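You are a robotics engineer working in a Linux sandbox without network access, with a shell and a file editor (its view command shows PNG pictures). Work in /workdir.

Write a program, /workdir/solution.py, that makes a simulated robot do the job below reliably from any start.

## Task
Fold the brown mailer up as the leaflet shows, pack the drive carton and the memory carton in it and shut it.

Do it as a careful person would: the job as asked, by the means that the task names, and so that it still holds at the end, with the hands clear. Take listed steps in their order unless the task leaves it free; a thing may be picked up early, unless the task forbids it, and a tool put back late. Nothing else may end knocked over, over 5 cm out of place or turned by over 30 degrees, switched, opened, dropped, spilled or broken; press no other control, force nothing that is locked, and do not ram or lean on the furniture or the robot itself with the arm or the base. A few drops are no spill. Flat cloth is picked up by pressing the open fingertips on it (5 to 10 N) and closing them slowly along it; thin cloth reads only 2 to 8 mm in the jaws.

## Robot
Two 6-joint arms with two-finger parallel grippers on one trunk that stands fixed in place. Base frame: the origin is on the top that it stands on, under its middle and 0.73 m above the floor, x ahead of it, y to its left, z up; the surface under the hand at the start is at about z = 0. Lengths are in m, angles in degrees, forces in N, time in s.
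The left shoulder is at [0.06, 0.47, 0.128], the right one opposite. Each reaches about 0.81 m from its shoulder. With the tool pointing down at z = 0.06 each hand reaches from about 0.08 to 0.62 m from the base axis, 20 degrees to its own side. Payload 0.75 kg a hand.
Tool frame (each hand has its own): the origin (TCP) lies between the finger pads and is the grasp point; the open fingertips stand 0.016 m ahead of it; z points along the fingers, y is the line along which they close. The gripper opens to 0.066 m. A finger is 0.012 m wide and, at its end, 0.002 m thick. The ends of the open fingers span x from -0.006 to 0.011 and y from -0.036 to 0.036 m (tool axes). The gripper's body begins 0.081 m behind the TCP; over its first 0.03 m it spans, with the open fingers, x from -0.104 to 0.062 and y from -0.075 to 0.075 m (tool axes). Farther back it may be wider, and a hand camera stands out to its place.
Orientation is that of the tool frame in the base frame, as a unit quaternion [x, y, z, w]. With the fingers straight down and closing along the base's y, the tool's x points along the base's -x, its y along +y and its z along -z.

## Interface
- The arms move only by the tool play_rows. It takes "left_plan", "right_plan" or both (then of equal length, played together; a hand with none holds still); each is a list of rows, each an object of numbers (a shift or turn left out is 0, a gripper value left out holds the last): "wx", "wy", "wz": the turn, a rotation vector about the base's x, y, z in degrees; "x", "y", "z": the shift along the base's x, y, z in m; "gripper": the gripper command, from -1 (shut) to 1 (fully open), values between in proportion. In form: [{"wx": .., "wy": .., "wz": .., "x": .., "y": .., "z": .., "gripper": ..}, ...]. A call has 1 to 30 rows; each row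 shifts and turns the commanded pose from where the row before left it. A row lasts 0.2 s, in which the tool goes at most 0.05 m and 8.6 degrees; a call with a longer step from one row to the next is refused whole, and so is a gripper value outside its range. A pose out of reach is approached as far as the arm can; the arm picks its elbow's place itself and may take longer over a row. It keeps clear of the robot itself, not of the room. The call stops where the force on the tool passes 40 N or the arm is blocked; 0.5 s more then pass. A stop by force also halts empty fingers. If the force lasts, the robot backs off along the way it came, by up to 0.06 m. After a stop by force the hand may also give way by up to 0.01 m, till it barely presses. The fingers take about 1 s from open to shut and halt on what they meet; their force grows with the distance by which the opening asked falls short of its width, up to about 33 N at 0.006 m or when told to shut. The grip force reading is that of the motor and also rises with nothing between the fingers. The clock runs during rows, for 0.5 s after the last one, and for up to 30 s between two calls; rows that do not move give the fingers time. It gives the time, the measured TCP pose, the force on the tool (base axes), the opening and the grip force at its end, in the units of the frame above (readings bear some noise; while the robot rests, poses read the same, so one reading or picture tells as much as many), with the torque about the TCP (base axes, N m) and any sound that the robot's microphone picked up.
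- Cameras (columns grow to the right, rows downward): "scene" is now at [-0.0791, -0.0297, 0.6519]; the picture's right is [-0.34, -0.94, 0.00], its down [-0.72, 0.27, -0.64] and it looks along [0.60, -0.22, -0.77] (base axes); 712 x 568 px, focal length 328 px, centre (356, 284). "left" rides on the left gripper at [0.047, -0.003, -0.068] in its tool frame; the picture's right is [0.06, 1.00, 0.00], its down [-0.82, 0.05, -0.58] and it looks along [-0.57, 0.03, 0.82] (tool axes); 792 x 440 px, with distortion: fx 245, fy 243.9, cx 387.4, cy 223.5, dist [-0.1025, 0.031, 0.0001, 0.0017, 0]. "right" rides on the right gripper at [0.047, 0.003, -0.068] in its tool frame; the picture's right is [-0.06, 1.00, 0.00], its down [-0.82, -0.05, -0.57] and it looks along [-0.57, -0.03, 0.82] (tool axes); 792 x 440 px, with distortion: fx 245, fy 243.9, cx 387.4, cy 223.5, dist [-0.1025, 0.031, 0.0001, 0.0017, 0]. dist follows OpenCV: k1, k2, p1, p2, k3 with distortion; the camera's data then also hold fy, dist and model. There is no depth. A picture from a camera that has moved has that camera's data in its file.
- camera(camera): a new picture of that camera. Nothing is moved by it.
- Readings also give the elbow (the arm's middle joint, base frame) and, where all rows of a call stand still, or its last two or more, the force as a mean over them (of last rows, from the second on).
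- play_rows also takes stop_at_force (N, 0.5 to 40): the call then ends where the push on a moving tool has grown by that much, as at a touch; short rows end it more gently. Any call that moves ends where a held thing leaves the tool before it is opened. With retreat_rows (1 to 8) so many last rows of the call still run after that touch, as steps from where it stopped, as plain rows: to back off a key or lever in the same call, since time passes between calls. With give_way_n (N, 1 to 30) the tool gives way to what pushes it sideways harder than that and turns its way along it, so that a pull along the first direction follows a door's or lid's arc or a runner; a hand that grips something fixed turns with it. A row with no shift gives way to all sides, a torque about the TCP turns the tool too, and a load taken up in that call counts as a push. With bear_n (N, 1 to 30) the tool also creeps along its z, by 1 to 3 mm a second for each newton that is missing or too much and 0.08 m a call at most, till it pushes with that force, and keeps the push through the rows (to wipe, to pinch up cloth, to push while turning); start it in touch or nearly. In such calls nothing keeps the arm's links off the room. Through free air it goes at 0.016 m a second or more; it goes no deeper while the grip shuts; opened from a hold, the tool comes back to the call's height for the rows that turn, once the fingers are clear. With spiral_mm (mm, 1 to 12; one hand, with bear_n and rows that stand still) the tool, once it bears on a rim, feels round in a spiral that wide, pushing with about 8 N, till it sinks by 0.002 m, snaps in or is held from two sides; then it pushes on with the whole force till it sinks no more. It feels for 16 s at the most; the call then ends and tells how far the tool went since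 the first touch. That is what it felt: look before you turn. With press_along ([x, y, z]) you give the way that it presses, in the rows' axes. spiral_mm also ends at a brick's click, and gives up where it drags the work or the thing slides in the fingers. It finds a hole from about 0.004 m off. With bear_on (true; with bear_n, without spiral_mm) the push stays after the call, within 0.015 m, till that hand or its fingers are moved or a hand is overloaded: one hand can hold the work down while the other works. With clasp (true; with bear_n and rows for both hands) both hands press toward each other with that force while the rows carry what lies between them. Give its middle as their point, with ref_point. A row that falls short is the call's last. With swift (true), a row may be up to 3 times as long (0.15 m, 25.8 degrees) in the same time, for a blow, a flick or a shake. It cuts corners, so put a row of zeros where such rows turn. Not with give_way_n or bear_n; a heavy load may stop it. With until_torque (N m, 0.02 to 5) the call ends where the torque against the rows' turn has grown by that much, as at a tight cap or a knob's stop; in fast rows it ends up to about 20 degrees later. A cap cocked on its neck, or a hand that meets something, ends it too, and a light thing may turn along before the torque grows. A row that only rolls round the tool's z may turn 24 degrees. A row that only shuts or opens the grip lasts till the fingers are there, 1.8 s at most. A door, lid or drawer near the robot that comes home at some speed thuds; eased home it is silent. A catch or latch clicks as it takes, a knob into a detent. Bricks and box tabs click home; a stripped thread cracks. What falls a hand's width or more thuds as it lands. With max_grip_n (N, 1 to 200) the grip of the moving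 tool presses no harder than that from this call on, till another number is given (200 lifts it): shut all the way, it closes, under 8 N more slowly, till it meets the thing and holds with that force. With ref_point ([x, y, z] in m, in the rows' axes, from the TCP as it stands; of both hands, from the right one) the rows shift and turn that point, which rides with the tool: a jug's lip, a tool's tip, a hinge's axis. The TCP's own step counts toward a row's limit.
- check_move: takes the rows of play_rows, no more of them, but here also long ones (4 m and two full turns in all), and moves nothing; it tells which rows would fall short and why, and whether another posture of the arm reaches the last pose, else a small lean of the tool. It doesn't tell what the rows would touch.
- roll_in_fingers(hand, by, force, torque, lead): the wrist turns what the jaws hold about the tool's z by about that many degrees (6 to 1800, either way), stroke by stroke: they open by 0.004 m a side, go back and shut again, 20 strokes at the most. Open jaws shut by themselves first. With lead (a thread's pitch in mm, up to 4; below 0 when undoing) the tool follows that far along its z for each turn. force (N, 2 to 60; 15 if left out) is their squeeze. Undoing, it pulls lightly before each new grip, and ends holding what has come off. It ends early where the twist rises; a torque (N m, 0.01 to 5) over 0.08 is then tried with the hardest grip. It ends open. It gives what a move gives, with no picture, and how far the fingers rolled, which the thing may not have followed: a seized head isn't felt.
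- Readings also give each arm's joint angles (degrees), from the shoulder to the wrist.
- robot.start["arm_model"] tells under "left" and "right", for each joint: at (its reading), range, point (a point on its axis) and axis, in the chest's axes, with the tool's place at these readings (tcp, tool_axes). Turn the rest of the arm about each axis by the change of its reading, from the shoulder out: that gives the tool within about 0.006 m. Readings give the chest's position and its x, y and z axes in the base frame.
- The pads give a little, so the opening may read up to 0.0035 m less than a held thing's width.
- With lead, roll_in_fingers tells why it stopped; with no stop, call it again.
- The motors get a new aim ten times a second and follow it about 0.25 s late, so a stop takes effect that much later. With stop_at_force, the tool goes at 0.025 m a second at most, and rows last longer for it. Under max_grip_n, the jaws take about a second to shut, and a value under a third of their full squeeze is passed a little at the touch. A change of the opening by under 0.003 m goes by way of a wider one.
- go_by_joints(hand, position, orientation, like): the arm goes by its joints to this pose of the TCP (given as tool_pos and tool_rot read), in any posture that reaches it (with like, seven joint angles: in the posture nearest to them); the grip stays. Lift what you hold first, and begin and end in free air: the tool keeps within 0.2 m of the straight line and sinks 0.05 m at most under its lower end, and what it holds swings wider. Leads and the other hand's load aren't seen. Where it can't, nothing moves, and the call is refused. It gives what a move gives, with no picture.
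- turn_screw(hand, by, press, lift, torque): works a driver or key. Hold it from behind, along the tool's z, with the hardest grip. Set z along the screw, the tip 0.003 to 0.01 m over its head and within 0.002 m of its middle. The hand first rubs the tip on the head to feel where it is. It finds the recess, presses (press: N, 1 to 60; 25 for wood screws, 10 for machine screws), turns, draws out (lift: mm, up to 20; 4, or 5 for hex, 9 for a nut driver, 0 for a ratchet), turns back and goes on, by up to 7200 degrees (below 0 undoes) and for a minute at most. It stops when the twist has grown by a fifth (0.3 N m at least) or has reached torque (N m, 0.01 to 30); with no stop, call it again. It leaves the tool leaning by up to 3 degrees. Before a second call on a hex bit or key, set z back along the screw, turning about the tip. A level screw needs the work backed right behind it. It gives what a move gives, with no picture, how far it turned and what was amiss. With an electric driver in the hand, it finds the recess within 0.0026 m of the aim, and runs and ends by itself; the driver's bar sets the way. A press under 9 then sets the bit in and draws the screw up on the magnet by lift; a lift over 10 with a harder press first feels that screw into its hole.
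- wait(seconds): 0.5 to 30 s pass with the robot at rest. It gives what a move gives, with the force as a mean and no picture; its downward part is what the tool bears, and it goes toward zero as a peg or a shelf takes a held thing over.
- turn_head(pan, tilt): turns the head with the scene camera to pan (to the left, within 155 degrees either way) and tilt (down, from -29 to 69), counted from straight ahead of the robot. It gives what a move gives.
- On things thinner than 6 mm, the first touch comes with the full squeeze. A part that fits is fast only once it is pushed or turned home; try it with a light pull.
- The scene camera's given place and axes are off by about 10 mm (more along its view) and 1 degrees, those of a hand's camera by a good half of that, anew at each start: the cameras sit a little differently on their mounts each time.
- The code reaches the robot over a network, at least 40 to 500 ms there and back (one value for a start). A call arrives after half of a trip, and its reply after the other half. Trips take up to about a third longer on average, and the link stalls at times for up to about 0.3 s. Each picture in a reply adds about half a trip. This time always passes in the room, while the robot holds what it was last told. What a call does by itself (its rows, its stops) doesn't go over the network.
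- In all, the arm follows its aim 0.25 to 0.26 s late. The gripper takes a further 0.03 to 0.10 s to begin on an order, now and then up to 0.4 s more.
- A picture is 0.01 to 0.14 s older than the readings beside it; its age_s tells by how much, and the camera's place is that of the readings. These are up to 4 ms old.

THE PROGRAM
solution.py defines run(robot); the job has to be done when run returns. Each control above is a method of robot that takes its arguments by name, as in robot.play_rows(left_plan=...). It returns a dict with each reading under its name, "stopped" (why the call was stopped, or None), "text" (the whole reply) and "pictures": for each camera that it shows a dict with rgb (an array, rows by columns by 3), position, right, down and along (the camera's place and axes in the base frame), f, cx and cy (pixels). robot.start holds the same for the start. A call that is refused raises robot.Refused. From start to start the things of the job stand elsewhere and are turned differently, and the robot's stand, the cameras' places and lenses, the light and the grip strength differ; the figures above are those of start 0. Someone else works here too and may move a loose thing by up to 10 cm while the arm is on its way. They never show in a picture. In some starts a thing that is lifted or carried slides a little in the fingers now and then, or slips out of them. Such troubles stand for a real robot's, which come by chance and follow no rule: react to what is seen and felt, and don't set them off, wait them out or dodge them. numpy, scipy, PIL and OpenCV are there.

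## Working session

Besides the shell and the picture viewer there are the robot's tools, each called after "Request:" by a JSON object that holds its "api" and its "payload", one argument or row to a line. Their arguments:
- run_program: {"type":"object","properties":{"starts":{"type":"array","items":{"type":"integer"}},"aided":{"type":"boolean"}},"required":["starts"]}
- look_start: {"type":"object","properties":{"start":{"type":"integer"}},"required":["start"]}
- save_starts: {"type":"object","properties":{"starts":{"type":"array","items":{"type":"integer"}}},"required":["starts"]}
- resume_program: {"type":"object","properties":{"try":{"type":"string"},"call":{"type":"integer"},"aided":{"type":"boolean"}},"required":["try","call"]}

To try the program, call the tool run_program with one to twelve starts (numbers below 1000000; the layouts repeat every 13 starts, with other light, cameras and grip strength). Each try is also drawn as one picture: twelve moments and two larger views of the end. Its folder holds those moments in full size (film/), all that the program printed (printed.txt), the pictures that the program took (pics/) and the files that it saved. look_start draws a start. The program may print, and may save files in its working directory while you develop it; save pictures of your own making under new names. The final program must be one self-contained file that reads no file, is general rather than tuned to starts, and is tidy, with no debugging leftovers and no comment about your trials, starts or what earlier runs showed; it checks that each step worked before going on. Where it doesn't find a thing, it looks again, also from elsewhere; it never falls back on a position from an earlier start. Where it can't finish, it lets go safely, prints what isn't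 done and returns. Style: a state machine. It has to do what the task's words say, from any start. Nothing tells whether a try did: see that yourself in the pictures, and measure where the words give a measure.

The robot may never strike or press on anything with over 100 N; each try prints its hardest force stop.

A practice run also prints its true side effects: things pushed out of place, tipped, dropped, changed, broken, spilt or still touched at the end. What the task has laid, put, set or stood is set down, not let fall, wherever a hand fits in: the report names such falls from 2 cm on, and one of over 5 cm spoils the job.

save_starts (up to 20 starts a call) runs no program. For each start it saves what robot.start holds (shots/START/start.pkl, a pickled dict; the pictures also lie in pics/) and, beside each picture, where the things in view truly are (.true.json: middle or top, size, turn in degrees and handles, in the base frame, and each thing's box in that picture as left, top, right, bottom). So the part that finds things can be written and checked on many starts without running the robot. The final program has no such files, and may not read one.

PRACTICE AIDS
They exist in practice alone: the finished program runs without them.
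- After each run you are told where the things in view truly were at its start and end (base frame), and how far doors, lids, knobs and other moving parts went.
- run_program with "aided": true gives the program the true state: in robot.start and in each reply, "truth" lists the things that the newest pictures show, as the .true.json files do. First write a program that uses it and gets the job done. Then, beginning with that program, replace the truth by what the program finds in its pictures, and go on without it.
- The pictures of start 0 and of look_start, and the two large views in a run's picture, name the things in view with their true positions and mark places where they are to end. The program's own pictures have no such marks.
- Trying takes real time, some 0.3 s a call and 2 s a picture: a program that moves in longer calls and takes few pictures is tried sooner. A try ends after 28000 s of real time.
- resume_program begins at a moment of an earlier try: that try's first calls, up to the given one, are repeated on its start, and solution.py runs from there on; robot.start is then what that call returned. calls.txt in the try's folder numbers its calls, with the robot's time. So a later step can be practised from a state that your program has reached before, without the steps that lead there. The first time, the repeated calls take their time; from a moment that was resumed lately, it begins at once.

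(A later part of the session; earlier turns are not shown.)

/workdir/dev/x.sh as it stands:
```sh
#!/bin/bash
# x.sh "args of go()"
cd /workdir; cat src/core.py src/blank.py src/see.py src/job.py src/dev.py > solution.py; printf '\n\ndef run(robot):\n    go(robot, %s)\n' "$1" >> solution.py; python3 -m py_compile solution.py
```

```bash
cd /workdir; cat src/blank.py src/dev.py; dev/x.sh ""
```

```text
# ---------------------------------------------------------------- the mailer
# Box frame: origin under the middle of the floor, x toward the front wall, y to the left.
# Its measures are in mm and degrees. A side is +1 (left) or -1 (right).

def panels():
    """Each panel of the flat blank: the panel it hangs on, its crease's axis and place, and its
    outline, which runs from one end of that crease round to the other."""
    def mirrored(half):
        return half + [(x, -y) for x, y in reversed(half)]

    table = {
        "floor": (None, X, (0, 0), mirrored([(-59, 98), (59, 98)])),
        "front": ("floor", -Y, (59, 0), mirrored([(59, 95), (122, 95)])),
        "back": ("floor", Y, (-59, 0), mirrored([(-59, 95), (-122, 95)])),
        "lid": ("back", Y, (-122, 0), mirrored([(-122, 86.8), (-236.3, 86.8)])),
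        "flap": ("lid", Y, (-236.3, 0), mirrored([(-236.3, 82), (-276, 82), (-289, 77), (-294, 64)])),
    }
    ear = [(61, 95), (61, 149), (105, 149), (120, 124), (120, 95)]
    wing = [(-123, 86.8), (-132, 111), (-147, 127), (-168, 141), (-212, 141), (-230, 86.8)]
    for side in (1, -1):
        for name, parent, crease, outline in (
                ("front ear", "front", 95, ear),
                ("back ear", "back", 95, [(-x, y) for x, y in ear]),
                ("wing", "lid", 86.8, wing),
                ("outer", "floor", 98, [(-59, 98), (-59, 161), (59, 161), (59, 98)]),
                ("top", ("outer", side), 161, [(-57, 161), (-57, 168), (57, 168), (57, 161)]),
                ("inner", ("top", side), 168, [(-56, 168), (-54, 231), (54, 231), (56, 168)])):
            table[name, side] = (parent, side * X, (0, side * crease), [(x, side * y) for x, y in outline])
    return table


PANELS = panels()
CREASES = [name for name in PANELS if name != "floor"]
HALF = 1.5      # half the card's thickness


def folded(name, angles):
    """Carries a panel from the flat blank to where the creases' angles put it."""
    parent, axis, crease, _ = PANELS[name]
    own = turn(axis, angles.get(name, 0), np.array([*crease, HALF]) / 1000)
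    return own if parent is None else folded(parent, angles) @ own


def box_of(shape):
    """The box frame of a shape: a dict with the creases' angles, the place (x, y, yaw) that the floor
    would have if it lay on the table, and how it is tipped (tilt, roll, lift) about its back crease."""
    crease = np.array([-59, 0, HALF]) / 1000
    return (on_table(shape["x"] / 1000, shape["y"] / 1000, shape["yaw"]) @ pose((0, 0, shape.get("lift", 0) / 1000))
            @ turn(X, shape.get("roll", 0), crease) @ turn(-Y, shape.get("tilt", 0), crease))


def frames_of(shape):
    """Where each panel of a shape is, in the base frame."""
    frames = {"floor": box_of(shape)}
    for name in CREASES:
        parent, axis, crease, _ = PANELS[name]
        frames[name] = frames[parent] @ turn(axis, shape.get(name, 0), np.array([*crease, HALF]) / 1000)
    return np.array(list(frames.values()))


def pieces():
    """The blank's cut edges and creases in short pieces: panel, middle, direction, way out of the panel."""
    rows = []
    for index, (name, (_, _, _, outline)) in enumerate(PANELS.items()):
        corners = np.array(outline, float)
        children = [PANELS[child][3] for child in CREASES if PANELS[child][0] == name]
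        for number, (a, b) in enumerate(zip(corners, np.roll(corners, -1, axis=0))):
            length = np.linalg.norm(b - a)
            along = (b - a) / length
            out = np.array([along[1], -along[0]])
            out *= np.sign(out @ (a - corners.mean(0)))
            own_crease = number == len(corners) - 1 and name != "floor"
            if length < 10 or any(abs((child[0] - a) @ out) + abs((child[-1] - a) @ out) < 1 for child in children):
                continue
            count = round(length / 11)
            rows += [(index, [*(a + (b - a) * (step + 0.5) / count), HALF], [*along, 0], [*out, 0], own_crease)
                     for step in range(count)]
    panel, middle, along, out, crease = map(np.array, zip(*rows))
    return panel, middle / 1000, along, out, crease


PIECE_PANEL, PIECE_MIDDLE, PIECE_ALONG, PIECE_OUT, PIECE_IS_CREASE = pieces()


def edges_seen(shape, eye):
    """The pieces that an eye sees of a shape, and where each shows on its panel."""
    frames = frames_of(shape)
    eyes = np.einsum("pji,pj->pi", frames[:, :3, :3], eye - frames[:, :3, 3])
    sight = eyes[PIECE_PANEL] - PIECE_MIDDLE
    on_face = PIECE_IS_CREASE | ((sight * PIECE_OUT).sum(1) < 0)
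    spots = PIECE_MIDDLE + np.outer(on_face * np.sign(sight[:, 2]), Z) * HALF / 1000
    points = np.einsum("nij,nj->ni", frames[PIECE_PANEL, :3, :3], spots) + frames[PIECE_PANEL, :3, 3]
    seen = np.ones(len(points), bool)
    for index, (frame, local_eye, panel) in enumerate(zip(frames, eyes, PANELS.values())):
        local = (points - frame[:3, 3]) @ frame[:3, :3]
        share = (HALF / 1000 - local[:, 2]) / (local_eye[2] - local[:, 2] + 1e-9)
        hit = (local + share[:, None] * (local_eye - local))[:, :2] * 1000
        corners = np.array(panel[3], float)
        sides = np.roll(corners, -1, axis=0) - corners
        inward = sides[:, 0] * (hit[:, None, 1] - corners[:, 1]) - sides[:, 1] * (hit[:, None, 0] - corners[:, 0])
        inside = (inward > 0).all(1) | (inward < 0).all(1)
        behind = (share * np.linalg.norm(local_eye - local, axis=1) > 0.003) & (share < 1)
        seen &= ~(inside & behind & (PIECE_PANEL != index))
    return np.flatnonzero(seen), spots[seen]


# ---------------------------------------------------------------- DEV ONLY
import pickle, os, sys, glob, time, inspect, copy
np.set_printoptions(precision=1, suppress=True, linewidth=200)
LOG = open('log.txt', 'w'); DRY = 'dry' in os.getcwd(); VERBOSE = set(); FINE = {}
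def log(*a): LOG.write(" ".join(map(str, a)) + "\n"); LOG.flush()
NAMES = {'front wall': 'front', 'back wall': 'back', 'lid': 'lid', 'tuck flap': 'flap'}
for w, sd in (('left', -1), ('right', 1)):
    for a, b in (('inner wall', 'inner'), ('wall top', 'top'), ('outer wall', 'outer'), ('front ear', 'front ear'), ('back ear', 'back ear'), ('lid wing', 'wing')): NAMES[w + ' ' + a] = (b, sd)
def short(k): return {'front': 'F', 'back': 'B', 'lid': 'Lid', 'flap': 'Flap'}.get(k, k) if isinstance(k, str) else 'rl'[k[1] > 0] + '.' + {'inner': 'in', 'outer': 'S', 'front ear': 'fe', 'back ear': 'be', 'wing': 'w'}.get(k[0], k[0])
def true_shape(truth):
    d = {t['name']: t for t in truth}; s = {NAMES[n[13:]]: t['now'] for n, t in d.items() if n[13:] in NAMES}
    if 'brown mailer' in d:
        m = d['brown mailer']; yaw = m['yaw'] - 90; ax = [t['axis'] for n, t in d.items() if n[13:] in ('front wall', 'back wall', 'lid', 'tuck flap')]; s['roll'] = 0
        if ax: a = np.array(ax[0]) * np.sign(ax[0][1]); yaw = np.degrees(np.arctan2(-a[0], a[1])); s['roll'] = np.degrees(np.arcsin(a[2]))
        s.update(x=0, y=0, lift=0, yaw=yaw, tilt=m['tilt']); o = (np.array(m['centre']) - apply(box_of(s), (0, 0, .0015))) * 1e3; s.update(x=o[0], y=o[1], lift=o[2])
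    return s
def where():
    f = [x for x in inspect.stack(0) if x.frame.f_locals.get('self').__class__.__name__ == 'DevJob' and x.lineno < DEV_LINE and x.function not in ('look', 'approach', 'carry', 'stroke', 'lean', 'tip', 'park', 'step', 'run')]
    return '%s+%d' % (f[0].function, f[0].lineno - f[0].frame.f_code.co_firstlineno) if f else '?'
DEV_LINE = inspect.currentframe().f_lineno
class DevRig(Rig):
    n = 0; grips = {}; truth = []; depth = 0; job = None; clock = 0
    def call(self, name, **a):
        w = where() if name == 'play_rows' and FINE and not DRY else ''
        for key, (size, cams) in FINE.items():
            if w and re.fullmatch(key, w):
                plans = {k: v for k, v in a.items() if k.endswith('_plan')}; n = len(next(iter(plans.values())))
                for i in range(0, n, size):
                    r = self.call1(name, **{**a, **{k: v[i:i + size] for k, v in plans.items()}}); inv = np.linalg.inv(self.job.box); I = lambda v: str(np.round(v).astype(int))
                    out = [h[0].upper() + I(apply(inv @ m.tool, TIP) * 1e3) + 'F' + I(m.force @ self.job.box[:3, :3]) + 'o%.0f' % (m.opening * 1e3) for h, m in self.arms.items() if h + '_plan' in plans or h == self.job.holder]
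                    for c in cams: self.call1('camera', camera=HAND[self.job.side] if c == 'w' else 'scene')
                    T = true_shape(self.truth); log(self.n, '  fine', w, i + size, *out, brief(T), *['%s=%.0f' % (short(k), T[k]) for k in CREASES if k in T and abs(T[k] - self.job.told.get(k, 0)) > 1.2]); self.job.told.update({k: v for k, v in T.items() if abs(v - self.job.told.get(k, 0)) > 1.2})
                    if r['stopped']: r['stopped'] = re.sub(r'row (\d+)', lambda m: 'row %d' % (int(m[1]) + i), r['stopped']); break
                return r
        return self.call1(name, **a)
    def call1(self, name, **a):
        r = Rig.call(self, name, **a); self.n += 1; self.clock = r.get('clock', self.clock); self.grips = {h: r.get(h + '_grasp_force', self.grips.get(h, 0)) for h in HANDS}
        if name == 'camera' and r.get('truth'): self.truth = r['truth'] if a['camera'] == 'scene' else self.truth + r['truth']
        s = [l for l in r['text'].split('\n') if 'heard' in l or 'reach' in l or 'backed' in l]
        if r['stopped'] or s: log(self.n, '!!', where(), re.sub(r'\(the readings[^)]*\)|; the commanded pose is now the measured one', '', r['stopped'] or '')[:230], [l[:70] for l in s], *([np.array(r[h + '_wrist_force']) for h in HANDS] if r['stopped'] else []))
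        return r
    def move(self, paths, *a, **k):
        self.depth += 1
        try: r = Rig.move(self, paths, *a, **k)
        finally: self.depth -= 1
        if not self.depth: self.report({*paths, *(k.get('grip') or {})})
        return r
    def place(self, paths, *a, **k):
        self.depth += 1
        try: Rig.place(self, paths, *a, **k)
        finally: self.depth -= 1; self.report(paths)
    def report(self, hands):
        inv = np.linalg.inv(self.job.box); out = []
        for h in sorted({*hands, *([self.job.holder] if self.job.holder and self.job.state in VERBOSE else [])}):
            a = self.arms[h]; p = apply(inv @ a.tool, TIP) * 1e3; g = apply(inv @ a.goal, TIP) * 1e3; I = lambda v: str(np.round(v).astype(int))
            out += [h[0].upper() + I(p), 'e' + I(p - g), *(['r' + I(np.degrees(spin_of(a.tool[:3, :3] @ a.goal[:3, :3].T)) @ self.job.box[:3, :3])] if h == self.job.holder else []), 'F' + I(a.force @ self.job.box[:3, :3]), 'o%.1f' % (a.opening * 1e3) + ('/%.0f' % self.grips.get(h, 0) if .001 < a.opening < .012 else '')] + ([I(np.degrees(a.joints))] if DRY else [])
        log(self.n, 'mv', where(), *out)
        if self.job.state in VERBOSE and not DRY:
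            self.call('camera', camera='scene'); T = true_shape(self.truth); log(self.n, '   true', brief(T), *['%s=%.0f' % (short(k), T[k]) for k in CREASES if k in T and abs(T[k] - self.job.told.get(k, 0)) > 1.5]); self.job.told.update(T)
def brief(s): return '(%.0f %.0f y%.1f t%.0f l%.0f r%.0f)' % tuple(s.get(k, 0) for k in ('x', 'y', 'yaw', 'tilt', 'lift', 'roll'))
_Rig = Rig
class DevJob(Job):
    state = ''; gauge = np.eye(4)
    def __init__(self, robot):
        Job.__init__(self, robot); self.rig.__class__ = DevRig; self.rig.job = self; self.told = {}
    def step(self, state):
        self.state = state; log(self.rig.n, '==', state, 'clock %.0f' % self.rig.clock); self.save(); nxt = Job.step(self, state)
        if state == 'survey' and not DRY:
            T = true_shape(self.rig.truth); log('cal', *[np.degrees(a.offset) for a in self.arms.values()], brief(self.shape), brief(T))
            if 'x' in T: self.gauge = self.box @ np.linalg.inv(box_of({**T, 'lift': 0, 'tilt': 0, 'roll': 0}))
        if nxt in getattr(self, 'until', ()): self.state = nxt; self.save(); log(self.rig.n, '== until', nxt); return 'done'
        return nxt
    def look(self, spread, expect=None, hands=(), scan=None, **k):
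        if DRY:
            self.shape.update(expect or {}); self.fit = 1; self.views = [0, 0]
            for n in scan or {}:
                if n not in (expect or {}): self.shape[n] = 23
            return 0
        guess = {**self.shape, **(expect or {})}
        seen = []; view = Eyes.view.__get__(self.eyes); self.eyes.view = lambda n: (seen.append(view(n)), seen[-1])[1]
        try: return Job.look(self, spread, expect, hands, scan, **k)
        finally:
            del self.eyes.view; T = true_shape(self.rig.truth); S = self.shape; out = []
            if 'x' in T: e = np.linalg.inv(self.gauge @ box_of(T)) @ self.box; out = ['err', (apply(e, (0, 0, .03)) * 1e3 - [0, 0, 30]).round().astype(int), np.degrees(spin_of(e[:3, :3])).round().astype(int)]
            log(self.rig.n, 'look', where(), 'fit %.2f' % self.fit, brief(S), *out, *['%s=%s/%.0f' % (short(k), '%.0f' % T[k] if k in T else '?', S.get(k, 0)) for k in CREASES if k in (scan or {}) or k in T and (abs(T[k] - self.told.get(k, 0)) > 2.5 or k in spread and abs(T[k] - S.get(k, 0)) > 4)])
            self.told.update(T); pickle.dump(dict(holder=self.holder and (self.held_panel, self.grasp, self.arms[self.holder].tool), cameras=[v.camera for v in seen], guess=guess, spread=spread, scan=scan, hands=hands, shape=S, true=T, gauge=self.gauge, errors=self.eyes.errors, mounts=self.eyes.mounts, offsets={h: a.offset for h, a in self.arms.items()}, joints={h: a.read_joints for h, a in self.arms.items()}, where=where()), open('look_%03d.pkl' % self.rig.n, 'wb'))
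    def save(self):
        d = lambda o, *no: {k: v for k, v in o.__dict__.items() if k not in no}
        pickle.dump((d(self, 'rig', 'arms', 'eyes', 'until', 'views'), d(self.rig, 'robot', 'arms', 'job'), {h: d(a) for h, a in self.arms.items()}, d(self.eyes, 'rig')), open('ck_%s.pkl' % self.rig.n, 'wb'))
    @classmethod
    def load(cls, robot, run, tag):
        def make(c, d): o = c.__new__(c); o.__dict__.update(d); return o
        j, r, arms, e = pickle.load(open(glob.glob('/workdir/runs/%s/ck_%s.pkl' % (run, tag))[0], 'rb'))
        self = make(cls, j); self.rig = make(DevRig, r); self.rig.robot = robot; self.rig.job = self; self.arms = self.rig.arms = {h: make(Arm, a) for h, a in arms.items()}; self.eyes = make(Eyes, e); self.eyes.rig = self.rig
        return self
def go(robot, run=None, tag=None, until=(), verbose=(), fine={}):
    FINE.update(fine)
    if not DRY and robot.start.get('clock', 0) > 0:
        def off(f):
            j, r, arms, e = pickle.load(open(f, 'rb'))
            return abs(r.get('clock', 0) - robot.start['clock']) / 3 + sum(np.linalg.norm(arms[h]['reading'][:3, 3] - robot.start[h + '_tool_pos']) for h in HANDS) * 1e3
        f = min(sorted(glob.glob('/workdir/runs/%s*/ck_*.pkl' % (run or '')), reverse=True), key=off); run, tag = f.split('/')[-2], f.split('_')[-1][:-4]; log('resumed', run, tag, 'off %.1f' % off(f))
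    VERBOSE.update(verbose); job = DevJob.load(robot, run, tag) if run else DevJob(robot); job.until = until
    try: job.run(job.state or 'survey')
    finally: log(job.rig.n, '== end clock %.0f' % job.rig.clock)
    return job
_print = print
def print(*a): log('PRINT', *a); _print(*a)
```

```bash
cd /workdir; cat src/see.py
```

```text
# ---------------------------------------------------------------- seeing

WAYS = 12      # so many directions of edges are told apart


@lru_cache(maxsize=None)
def edge_filters(size, width):
    """Spectra of filters, one for each direction: the real part answers to a line, the other to a step."""
    v, u = np.meshgrid(*(np.fft.fftfreq(count, width / count) for count in size), indexing="ij")
    filters = []
    for angle in np.arange(WAYS) * np.pi / WAYS:
        along, across = u * np.cos(angle) + v * np.sin(angle), v * np.cos(angle) - u * np.sin(angle)
        bell = np.exp(-np.minimum(across ** 2 / 2 + along ** 2 / 12, 50))
        step, line = bell * np.sin(1.6 * across), bell * np.cos(1.6 * across)
        step -= 0.5 * bell * across * (step * across).sum() / (bell * across ** 2).sum()
        line -= bell * line.sum() / bell.sum()
        filters.append(fft2(np.complex64(line / np.abs(line).sum() + 1j * step / np.abs(step).sum())))
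    return filters


def camera_of(picture):
    axes = np.c_[picture["right"], picture["down"], picture["along"]]
    return pose(picture["position"], Rotation.from_matrix(axes).as_matrix())


class View:
    """A picture, with maps of how well an edge of card in each direction would explain each pixel."""

    def __init__(self, picture):
        self.picture, self.rgb = picture, picture["rgb"]
        self.given = self.camera = camera_of(picture)
        logs = np.log(self.rgb.astype(np.float32) + 6)
        light, warmth = (logs[..., 0] + logs[..., 1]) / 2, logs[..., 0] - logs[..., 2]
        soft_light, soft_warmth = cv2.GaussianBlur(light, (0, 0), 1), cv2.GaussianBlur(warmth, (0, 0), 1)
        warm = soft_warmth > 0.55 * np.percentile(soft_warmth, 85)
        dark = soft_light < np.median(light[warm]) - np.where(warm, 1.1, 0.55)
        hidden = cv2.dilate(cv2.morphologyEx(np.uint8(dark), cv2.MORPH_OPEN, np.ones((3, 3))), np.ones((9, 9))) > 0
        bare = cv2.dilate(np.uint8(warm), np.ones((3, 3))) == 0
        lit = warm & (soft_light > np.median(light[warm]) - 0.3)
        self.brown = ~lit & (soft_warmth > np.median(soft_warmth[lit]) + 0.08)      # the card's outer face
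        width = 1.7 if "dist" in picture else 1.2
        size = tuple(next_fast_len(count) for count in light.shape)
        light, warmth = fft2(light, size), fft2(warmth, size)
        energy = np.array([np.sqrt(np.abs(ifft2(light * fine)) ** 2 + ifft2(warmth * coarse).imag ** 2)
                           for fine, coarse in zip(edge_filters(size, width), edge_filters(size, 1.7 * width))])
        energy = energy[:, :warm.shape[0], :warm.shape[1]]
        self.hidden = np.pad(hidden[5:-5, 5:-5], 5, constant_values=True)
        usual = np.median(energy[:, ::3, ::3][:, (warm & ~self.hidden)[::3, ::3]])
        self.energy = np.uint8(np.minimum(energy * (8 / usual * ~(self.hidden | bare)).astype(np.float32), 255))
        self.maps = {}

    def worth(self, blur):
        """Log odds of an edge within so many pixels, in 64ths and from -2 on."""
        if blur not in self.maps:
            odds = np.uint8(128 + 64 * np.log(np.clip(np.arange(256) / (16 + 0.8 * blur), 0.6, 4)))
            layers = [cv2.LUT(cv2.dilate(layer, np.ones((blur // 2 * 2 + 1,) * 2)), odds) for layer in self.energy]
            self.maps[blur] = np.array([cv2.GaussianBlur(np.where(self.hidden, np.uint8(128), layer), (0, 0), 0.5 + 0.6 * blur)
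                                        for layer in layers])
        return self.maps[blur]

    def project(self, points):
        """Pixels of points given in the camera's frame."""
        picture = self.picture
        depth = np.maximum(points[..., 2], 1e-3)
        x, y = points[..., 0] / depth, points[..., 1] / depth
        if "dist" in picture:
            k1, k2, p1, p2 = map(float, picture["dist"][:4])
            square = x * x + y * y
            radial = 1 + k1 * square + k2 * square ** 2
            x, y = (x * radial + 2 * p1 * x * y + p2 * (square + 2 * x * x),
                    y * radial + 2 * p2 * x * y + p1 * (square + 2 * y * y))
        return np.stack([picture["f"] * x + picture["cx"], picture.get("fy", picture["f"]) * y + picture["cy"]], -1)

    def on_level(self, pixels, height):
        """Where on a level plane the pixels lie; far away for those above the horizon."""
        picture = self.picture
        lens = np.array([[picture["f"], 0, picture["cx"]], [0, picture.get("fy", picture["f"]), picture["cy"]], [0, 0, 1]])
        rays = cv2.undistortPoints(pixels[:, None], lens, np.array(picture.get("dist", np.zeros(5)), float))[:, 0]
        rays = np.c_[rays, np.ones(len(rays))] @ self.camera[:3, :3].T
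        return self.camera[:2, 3] + rays[:, :2] * (height - self.camera[2, 3]) / np.minimum(rays[:, 2:], -1e-3)


class Sketch:
    """The edges that one view should show, and how they move with the unknowns."""

    def __init__(self, view, models, steps):
        """models: the shape and the camera's pose as they stand, then after a step in each unknown."""
        self.view = view
        shape, camera = models[0]
        seen, spots = edges_seen(shape, camera[:3, 3])

        def in_camera(frames, camera, spots):
            frames = (np.linalg.inv(camera) @ frames)[PIECE_PANEL[seen]]
            return np.einsum("nij,nj->ni", frames[:, :3, :3], spots) + frames[:, :3, 3]

        frames = frames_of(shape)
        points = in_camera(frames, camera, spots)
        pixels = view.project(points)
        along = view.project(in_camera(frames, camera, spots + 0.005 * PIECE_ALONG[seen])) - pixels
        length = np.linalg.norm(along, axis=1)
        size = np.array(view.rgb.shape[1::-1])
        keep = (points[:, 2] > 0.03) & (length > 0.8) & (np.abs(pixels - size / 2) < size / 2 + 30).all(1)
        moved = [in_camera(frames if other is shape else frames_of(other), eye, spots) for other, eye in models[1:]]
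        self.slopes = np.float32((np.reshape(moved, (len(moved), len(points), 3)) - points)[:, keep] / steps)
        self.points, self.panels = np.float32(points[keep]), PIECE_PANEL[seen][keep]
        along = along[keep] / length[keep, None]
        self.across = along[:, ::-1] * [-1, 1]
        self.ways = np.round(np.arctan2(along[:, 1], along[:, 0]) / np.pi * WAYS).astype(int) % WAYS
        beside, ahead = (np.abs(pixels[keep] @ way.T - (pixels[keep] * way).sum(1)) for way in (self.across, along))
        self.shares = 1 / np.float32((beside < 2.5) & (ahead < 1.1 * length[keep]) & (np.abs(along @ along.T) > 0.95)).sum(1)

    def pixels(self, changes):
        return self.view.project(self.points + np.tensordot(np.float32(changes), self.slopes, 1))

    def worth(self, changes, blur):
        """How well each piece fits the picture after each of the changes; pieces that coincide share their worth."""
        maps = self.view.worth(blur)
        u, v = np.moveaxis(np.clip(self.pixels(changes) + 0.5, 0, np.float32(maps.shape[:0:-1]) - 1).astype(int), -1, 0)
        return (maps[self.ways, v, u] / np.float32(64) - 2) * self.shares

    def nearest_edges(self, reach):
        """For each piece the strongest edge within reach, in pixels across it, and a weight for it."""
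        offsets = np.arange(-reach - 1, reach + 1.1)
        spots = self.view.project(self.points)[:, None] + offsets[:, None] * self.across[:, None]
        profile = np.zeros(spots.shape[:2])
        for way in set(self.ways):
            u, v = np.moveaxis(spots[self.ways == way], -1, 0)
            profile[self.ways == way] = map_coordinates(self.view.energy[way], [v, u], float, order=1) / 8
        low, peak, high = profile[:, :-2], profile[:, 1:-1], profile[:, 2:]
        is_peak = (peak >= low) & (peak >= high) & (np.minimum(low, high) > 0)
        best = np.arange(len(peak)), (is_peak * np.minimum(peak, 8) / (1 + (offsets[1:-1] / reach) ** 2)).argmax(1)
        low, peak, high = low[best], peak[best], high[best]
        shift = offsets[1:-1][best[1]] + 0.5 * (low - high) / np.minimum(low - 2 * peak + high, -1e-6)
        return shift * is_peak[best], is_peak[best] * np.clip((peak - 1.5) / 3, 0, 1)


def sketches(views, model, values):
    """model(values) gives the shape and the camera's pose for each view; values count standard deviations."""
    step = 0.02
    models = [model(values)] + [model(values + step * unit) for unit in np.eye(len(values))]
    return [Sketch(view, [each[index] for each in models], step) for index, view in enumerate(views)]


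def linearised(misfits, values):
    """The misfits at some values, and how they grow with each."""
    here = misfits(values)
    return here, np.transpose([misfits(values + 0.1 * unit) - here for unit in np.eye(len(values))]) / 0.1


def no_misfits(_):
    return np.zeros(0)


def search(views, model, values, blurs, width=1.0, misfits=no_misfits, count=1500):
    """Evolves a crowd of guesses toward the values that fit the pictures best."""
    random = np.random.default_rng(0)
    scatter = width * np.eye(len(values))
    for blur in blurs:
        drawn, origin = sketches(views, model, values), values
        here, growth = linearised(misfits, values)
        for _ in range(3):
            crowd = values + random.standard_normal((count, len(values))) @ scatter
            worth = sum(sketch.worth(crowd - origin, blur).sum(1) for sketch in drawn) - (crowd ** 2).sum(1)
            worth -= ((here + (crowd - origin) @ growth.T) ** 2).sum(1)
            best = crowd[np.argsort(-worth)[:count // 40]]
            weights = np.log(len(best) + 1) - np.log(np.arange(len(best)) + 1)
            values = weights @ best / weights.sum()
            spread = np.cov((best - values).T).reshape(scatter.shape)
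            scatter = np.linalg.cholesky(0.75 * spread + 0.25 * scatter.T @ scatter).T
    return values


def refine(views, model, values, reaches=(3, 2, 2), misfits=no_misfits):
    """Draws the model onto the nearest edges."""
    for reach in reaches:
        slopes, shifts, weights = [], [], []
        for sketch in sketches(views, model, values):
            shift, weight = sketch.nearest_edges(reach)
            moves = sketch.pixels(0.1 * np.eye(len(values))) - sketch.view.project(sketch.points)
            slopes.append((moves * sketch.across).sum(2).T / 0.1)
            shifts.append(shift)
            weights.append(weight)
        slopes, shifts, weights = map(np.concatenate, (slopes, shifts, weights))
        here, growth = linearised(misfits, values)
        change = np.zeros(len(values))
        for _ in range(8):
            trust = 0.5 * weights / (1 + ((shifts - slopes @ change) / (0.4 * reach)) ** 2)
            normal = slopes.T @ (trust[:, None] * slopes) + growth.T @ growth + np.eye(len(values))
            change = np.linalg.solve(normal, slopes.T @ (trust * shifts) - growth.T @ here - values)
        values = values + change
    return values


def evidence(views, shape, blur=0):
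    """The log odds that the views show a shape."""
    return sum(Sketch(view, [(shape, view.camera)], 1).worth(np.zeros(0), blur).sum() for view in views)


def agreement(views, shape):
    """About 1 where the views show the shape, and near 0 where they do not."""
    drawn = [Sketch(view, [(shape, view.camera)], 1) for view in views]
    count = sum(sketch.shares[sketch.worth(np.zeros(0), 0) != 0].sum() for sketch in drawn)
    return evidence(views, shape) / max(count, 35)


def brown_cover(view, shape, name):
    """How many more pixels within a panel's outline have the colour of the card's outer face than not."""
    corners = np.array([(x, y, HALF) for x, y in PANELS[name][3]]) / 1000
    pixels = view.project(apply(np.linalg.inv(view.camera) @ box_of(shape) @ folded(name, shape), corners))
    within = cv2.fillPoly(np.zeros(view.brown.shape, np.uint8), [np.int32(pixels.round())], 1) > 0
    return view.brown[within].sum() - (~view.brown & ~view.hidden)[within].sum()


def fit_shape(views, shape, spread, doubts=no_misfits):
    """The shape near the given one that fits the views, and a score for it. Spread tells how far each
    measure may be off; doubts gives a shape's misfits with what else is known, in standard deviations."""
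    def varied(values):
        return {**shape, **{name: shape.get(name, 0) + value * spread[name] for name, value in zip(spread, values)}}

    def model(values):
        other = varied(values)
        return [(other, view.camera) for view in views]

    def misfits(values):
        return doubts(varied(values))

    start = least_squares(lambda values: np.r_[values, misfits(values)], np.zeros(len(spread)), ftol=0.01).x
    fits = [refine(views, model, values, misfits=misfits)
            for values in (start, search(views, model, start, (7, 4, 3, 2), 1.3, misfits), search(views, model, start, (3, 2), 0.7, misfits))]
    scores = [evidence(views, varied(values)) - (np.r_[values, misfits(values)] ** 2).sum() for values in fits]
    return varied(fits[np.argmax(scores)]), max(scores)


def hunt_shape(views, shape, reach, swing):
    """The likeliest places of a shape anywhere within reach (mm) and swing (degrees) of the given one."""
    steps = np.arange(-reach, reach + 1, 7.0)
    shifts = np.array([(x, y) for x in steps for y in steps])
    found = []
    for yaw in shape["yaw"] + np.arange(-swing, swing + 1, 3.0):
        turned = {**shape, "yaw": yaw}
        models = [turned, {**turned, "x": shape["x"] + 1}, {**turned, "y": shape["y"] + 1}]
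        worth = sum(Sketch(view, [(each, view.camera) for each in models], 1).worth(shifts, 3).sum(1) for view in views)
        x, y = shifts[worth.argmax()]
        found.append((worth.max(), {**turned, "x": shape["x"] + x, "y": shape["y"] + y}))
    return [each for _, each in sorted(found, key=lambda pair: -pair[0])[:3]]


def find_carton(view, carton, heights):
    """The frame of a carton's foot, x along it, from its colour; None if the view does not show it whole."""
    hue, saturation, value = np.moveaxis(cv2.cvtColor(cv2.GaussianBlur(view.rgb, (0, 0), 0.8), cv2.COLOR_RGB2HSV), -1, 0)
    mask = np.uint8((np.abs(hue.astype(int) - carton.hue) < 20) & (saturation > 95) & (value > 35))
    v, u = np.nonzero(cv2.morphologyEx(mask, cv2.MORPH_OPEN, np.ones((2, 2))))
    if len(u) < 40:
        return None
    points = view.on_level(np.c_[u, v] - 0.5, heights + carton.height / 2000)
    points = points[np.linalg.norm(points - [0.25, -0.1], axis=1) < 0.5]
    for reach in (0.1, 0.075):
        if len(points) < 40:
            return None
        points = points[np.linalg.norm(points - np.median(points, 0), axis=1) < reach]
    middle, size, yaw = cv2.minAreaRect(np.float32(points * 1000))
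    if not (-6 < max(size) - carton.length < 22 and -8 < min(size) - carton.width < 22):
        return None
    return pose((0, 0, heights)) @ on_table(*np.divide(middle, 1000), yaw + 90 * (size[1] > size[0]))


def nudge(values, shift, degrees):
    """A small move, from six values that count so many mm and degrees."""
    return pose(values[:3] * shift / 1000, spin(np.radians(values[3:6] * degrees)))


def fingertip_corners(views):
    """Pixels of the two corners of each open fingertip."""
    light = np.median([view.rgb.max(2) for view in views], 0).astype(np.float32)
    light = cv2.resize(light, None, fx=4, fy=4)[400:1040, 800:2340]
    dark = np.uint8(light < np.mean(np.percentile(light, [10, 70])))
    fingers = sorted(cv2.findContours(dark, cv2.RETR_EXTERNAL, cv2.CHAIN_APPROX_NONE)[0], key=cv2.contourArea)[-2:]
    if len(fingers) < 2:
        raise Failed("the fingertips do not show in the hand's pictures")
    corners = []
    for finger, inward in zip(sorted(fingers, key=lambda finger: finger[:, 0, 0].mean()), (1, -1)):
        finger = finger[:, 0] + [800, 400]
        corners += [finger[np.argmax(finger @ [0.45 * inward, -1])], finger[np.argmax(finger @ [inward, 0.1])]]
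    return (np.array(corners) + 0.5) / 4 - 0.5


class Eyes:
    """The three cameras, and what is known of their errors."""
    FINGERTIPS = np.array([(x, y, 0.016) for y in (-0.033, 0.033) for x in (0.008, -0.002)])

    def __init__(self, rig):
        self.rig = rig
        self.mounts = {hand: np.linalg.inv(arm.reading) @ camera_of(rig.robot.start["pictures"][hand])
                       for hand, arm in rig.arms.items()}
        self.errors = {name: np.eye(4) for name in ("scene", *HANDS)}

    def view(self, name):
        view = View(self.rig.call("camera", camera=name)["pictures"][name])
        view.name = name
        if name in HANDS:
            arm = self.rig.arms[name]
            view.joints = arm.solve(view.given @ np.linalg.inv(self.mounts[name]), arm.read_joints)
        view.camera = self.camera(view, {hand: arm.offset for hand, arm in self.rig.arms.items()}, self.errors)
        return view

    def camera(self, view, offsets, errors):
        if view.name not in HANDS:
            return view.given @ errors[view.name]
        tool = self.rig.arms[view.name].chain(view.joints + offsets[view.name])[0]
        return tool @ self.mounts[view.name] @ errors[view.name]

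    def calibrate(self, views, blank):
        """Finds the errors of joints and cameras from views of the flat blank, and gives its place."""
        def unpack(values):
            shape = {name: blank[name] + value * size for name, value, size in zip(("x", "y", "yaw"), values, (12, 12, 2))}
            offsets = {hand: np.radians(part * [1, 1, 1, 2, 2, 3.5]) for hand, part in zip(HANDS, values[3:15].reshape(2, 6))}
            errors = {name: nudge(part, size, size / 9) for name, part, size in zip(self.errors, values[15:].reshape(3, 6), (9, 5, 5))}
            return shape, offsets, errors

        def model(values):
            shape, offsets, errors = unpack(values)
            return [(shape, self.camera(view, offsets, errors)) for view in views]

        def fingertip_misses(values):
            errors = unpack(values)[2]
            return np.ravel([view.project(apply(np.linalg.inv(self.mounts[hand] @ errors[hand]), self.FINGERTIPS)) - pixels
                             for hand, (view, pixels) in fingertips.items()])

        def misses(values):
            apart = [np.linalg.inv(found) @ np.linalg.inv(box_of(shape)) @ camera for found, (shape, camera) in zip(alone, model(values))]
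            return np.r_[np.ravel([np.r_[each[:3, 3] / 0.002, spin_of(each[:3, :3]) / 0.007] for each in apart]),
                         fingertip_misses(values), values / 2]

        by_hand = {hand: [view for view in views if view.name == hand] for hand in HANDS}
        fingertips = {hand: (own[0], fingertip_corners(own)) for hand, own in by_hand.items()}
        alone = [np.linalg.inv(box_of(blank)) @ self.register(view, blank) for view in views]
        values = least_squares(misses, np.zeros(33), loss="cauchy", f_scale=2, ftol=1e-3).x
        values = refine(views, model, values, (5, 3, 2, 2), lambda values: 2.5 * fingertip_misses(values))
        shape, offsets, self.errors = unpack(values)
        for hand, arm in self.rig.arms.items():
            arm.offset = offsets[hand]
            arm.aim = arm.joints
        for view in views:
            view.camera = self.camera(view, offsets, self.errors)
        return shape

    @staticmethod
    def register(view, shape):
        """Where the camera must be for one view to show the shape."""
        blurs, degrees = ((20, 12, 7, 4), 2.5) if view.name in HANDS else ((5, 3), 0.7)

        def model(values):
            return [(shape, view.camera @ nudge(values, 9, degrees))]

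        values = refine([view], model, search([view], model, np.zeros(6), blurs))
        view.maps.clear()
        return model(values)[0][1]
```

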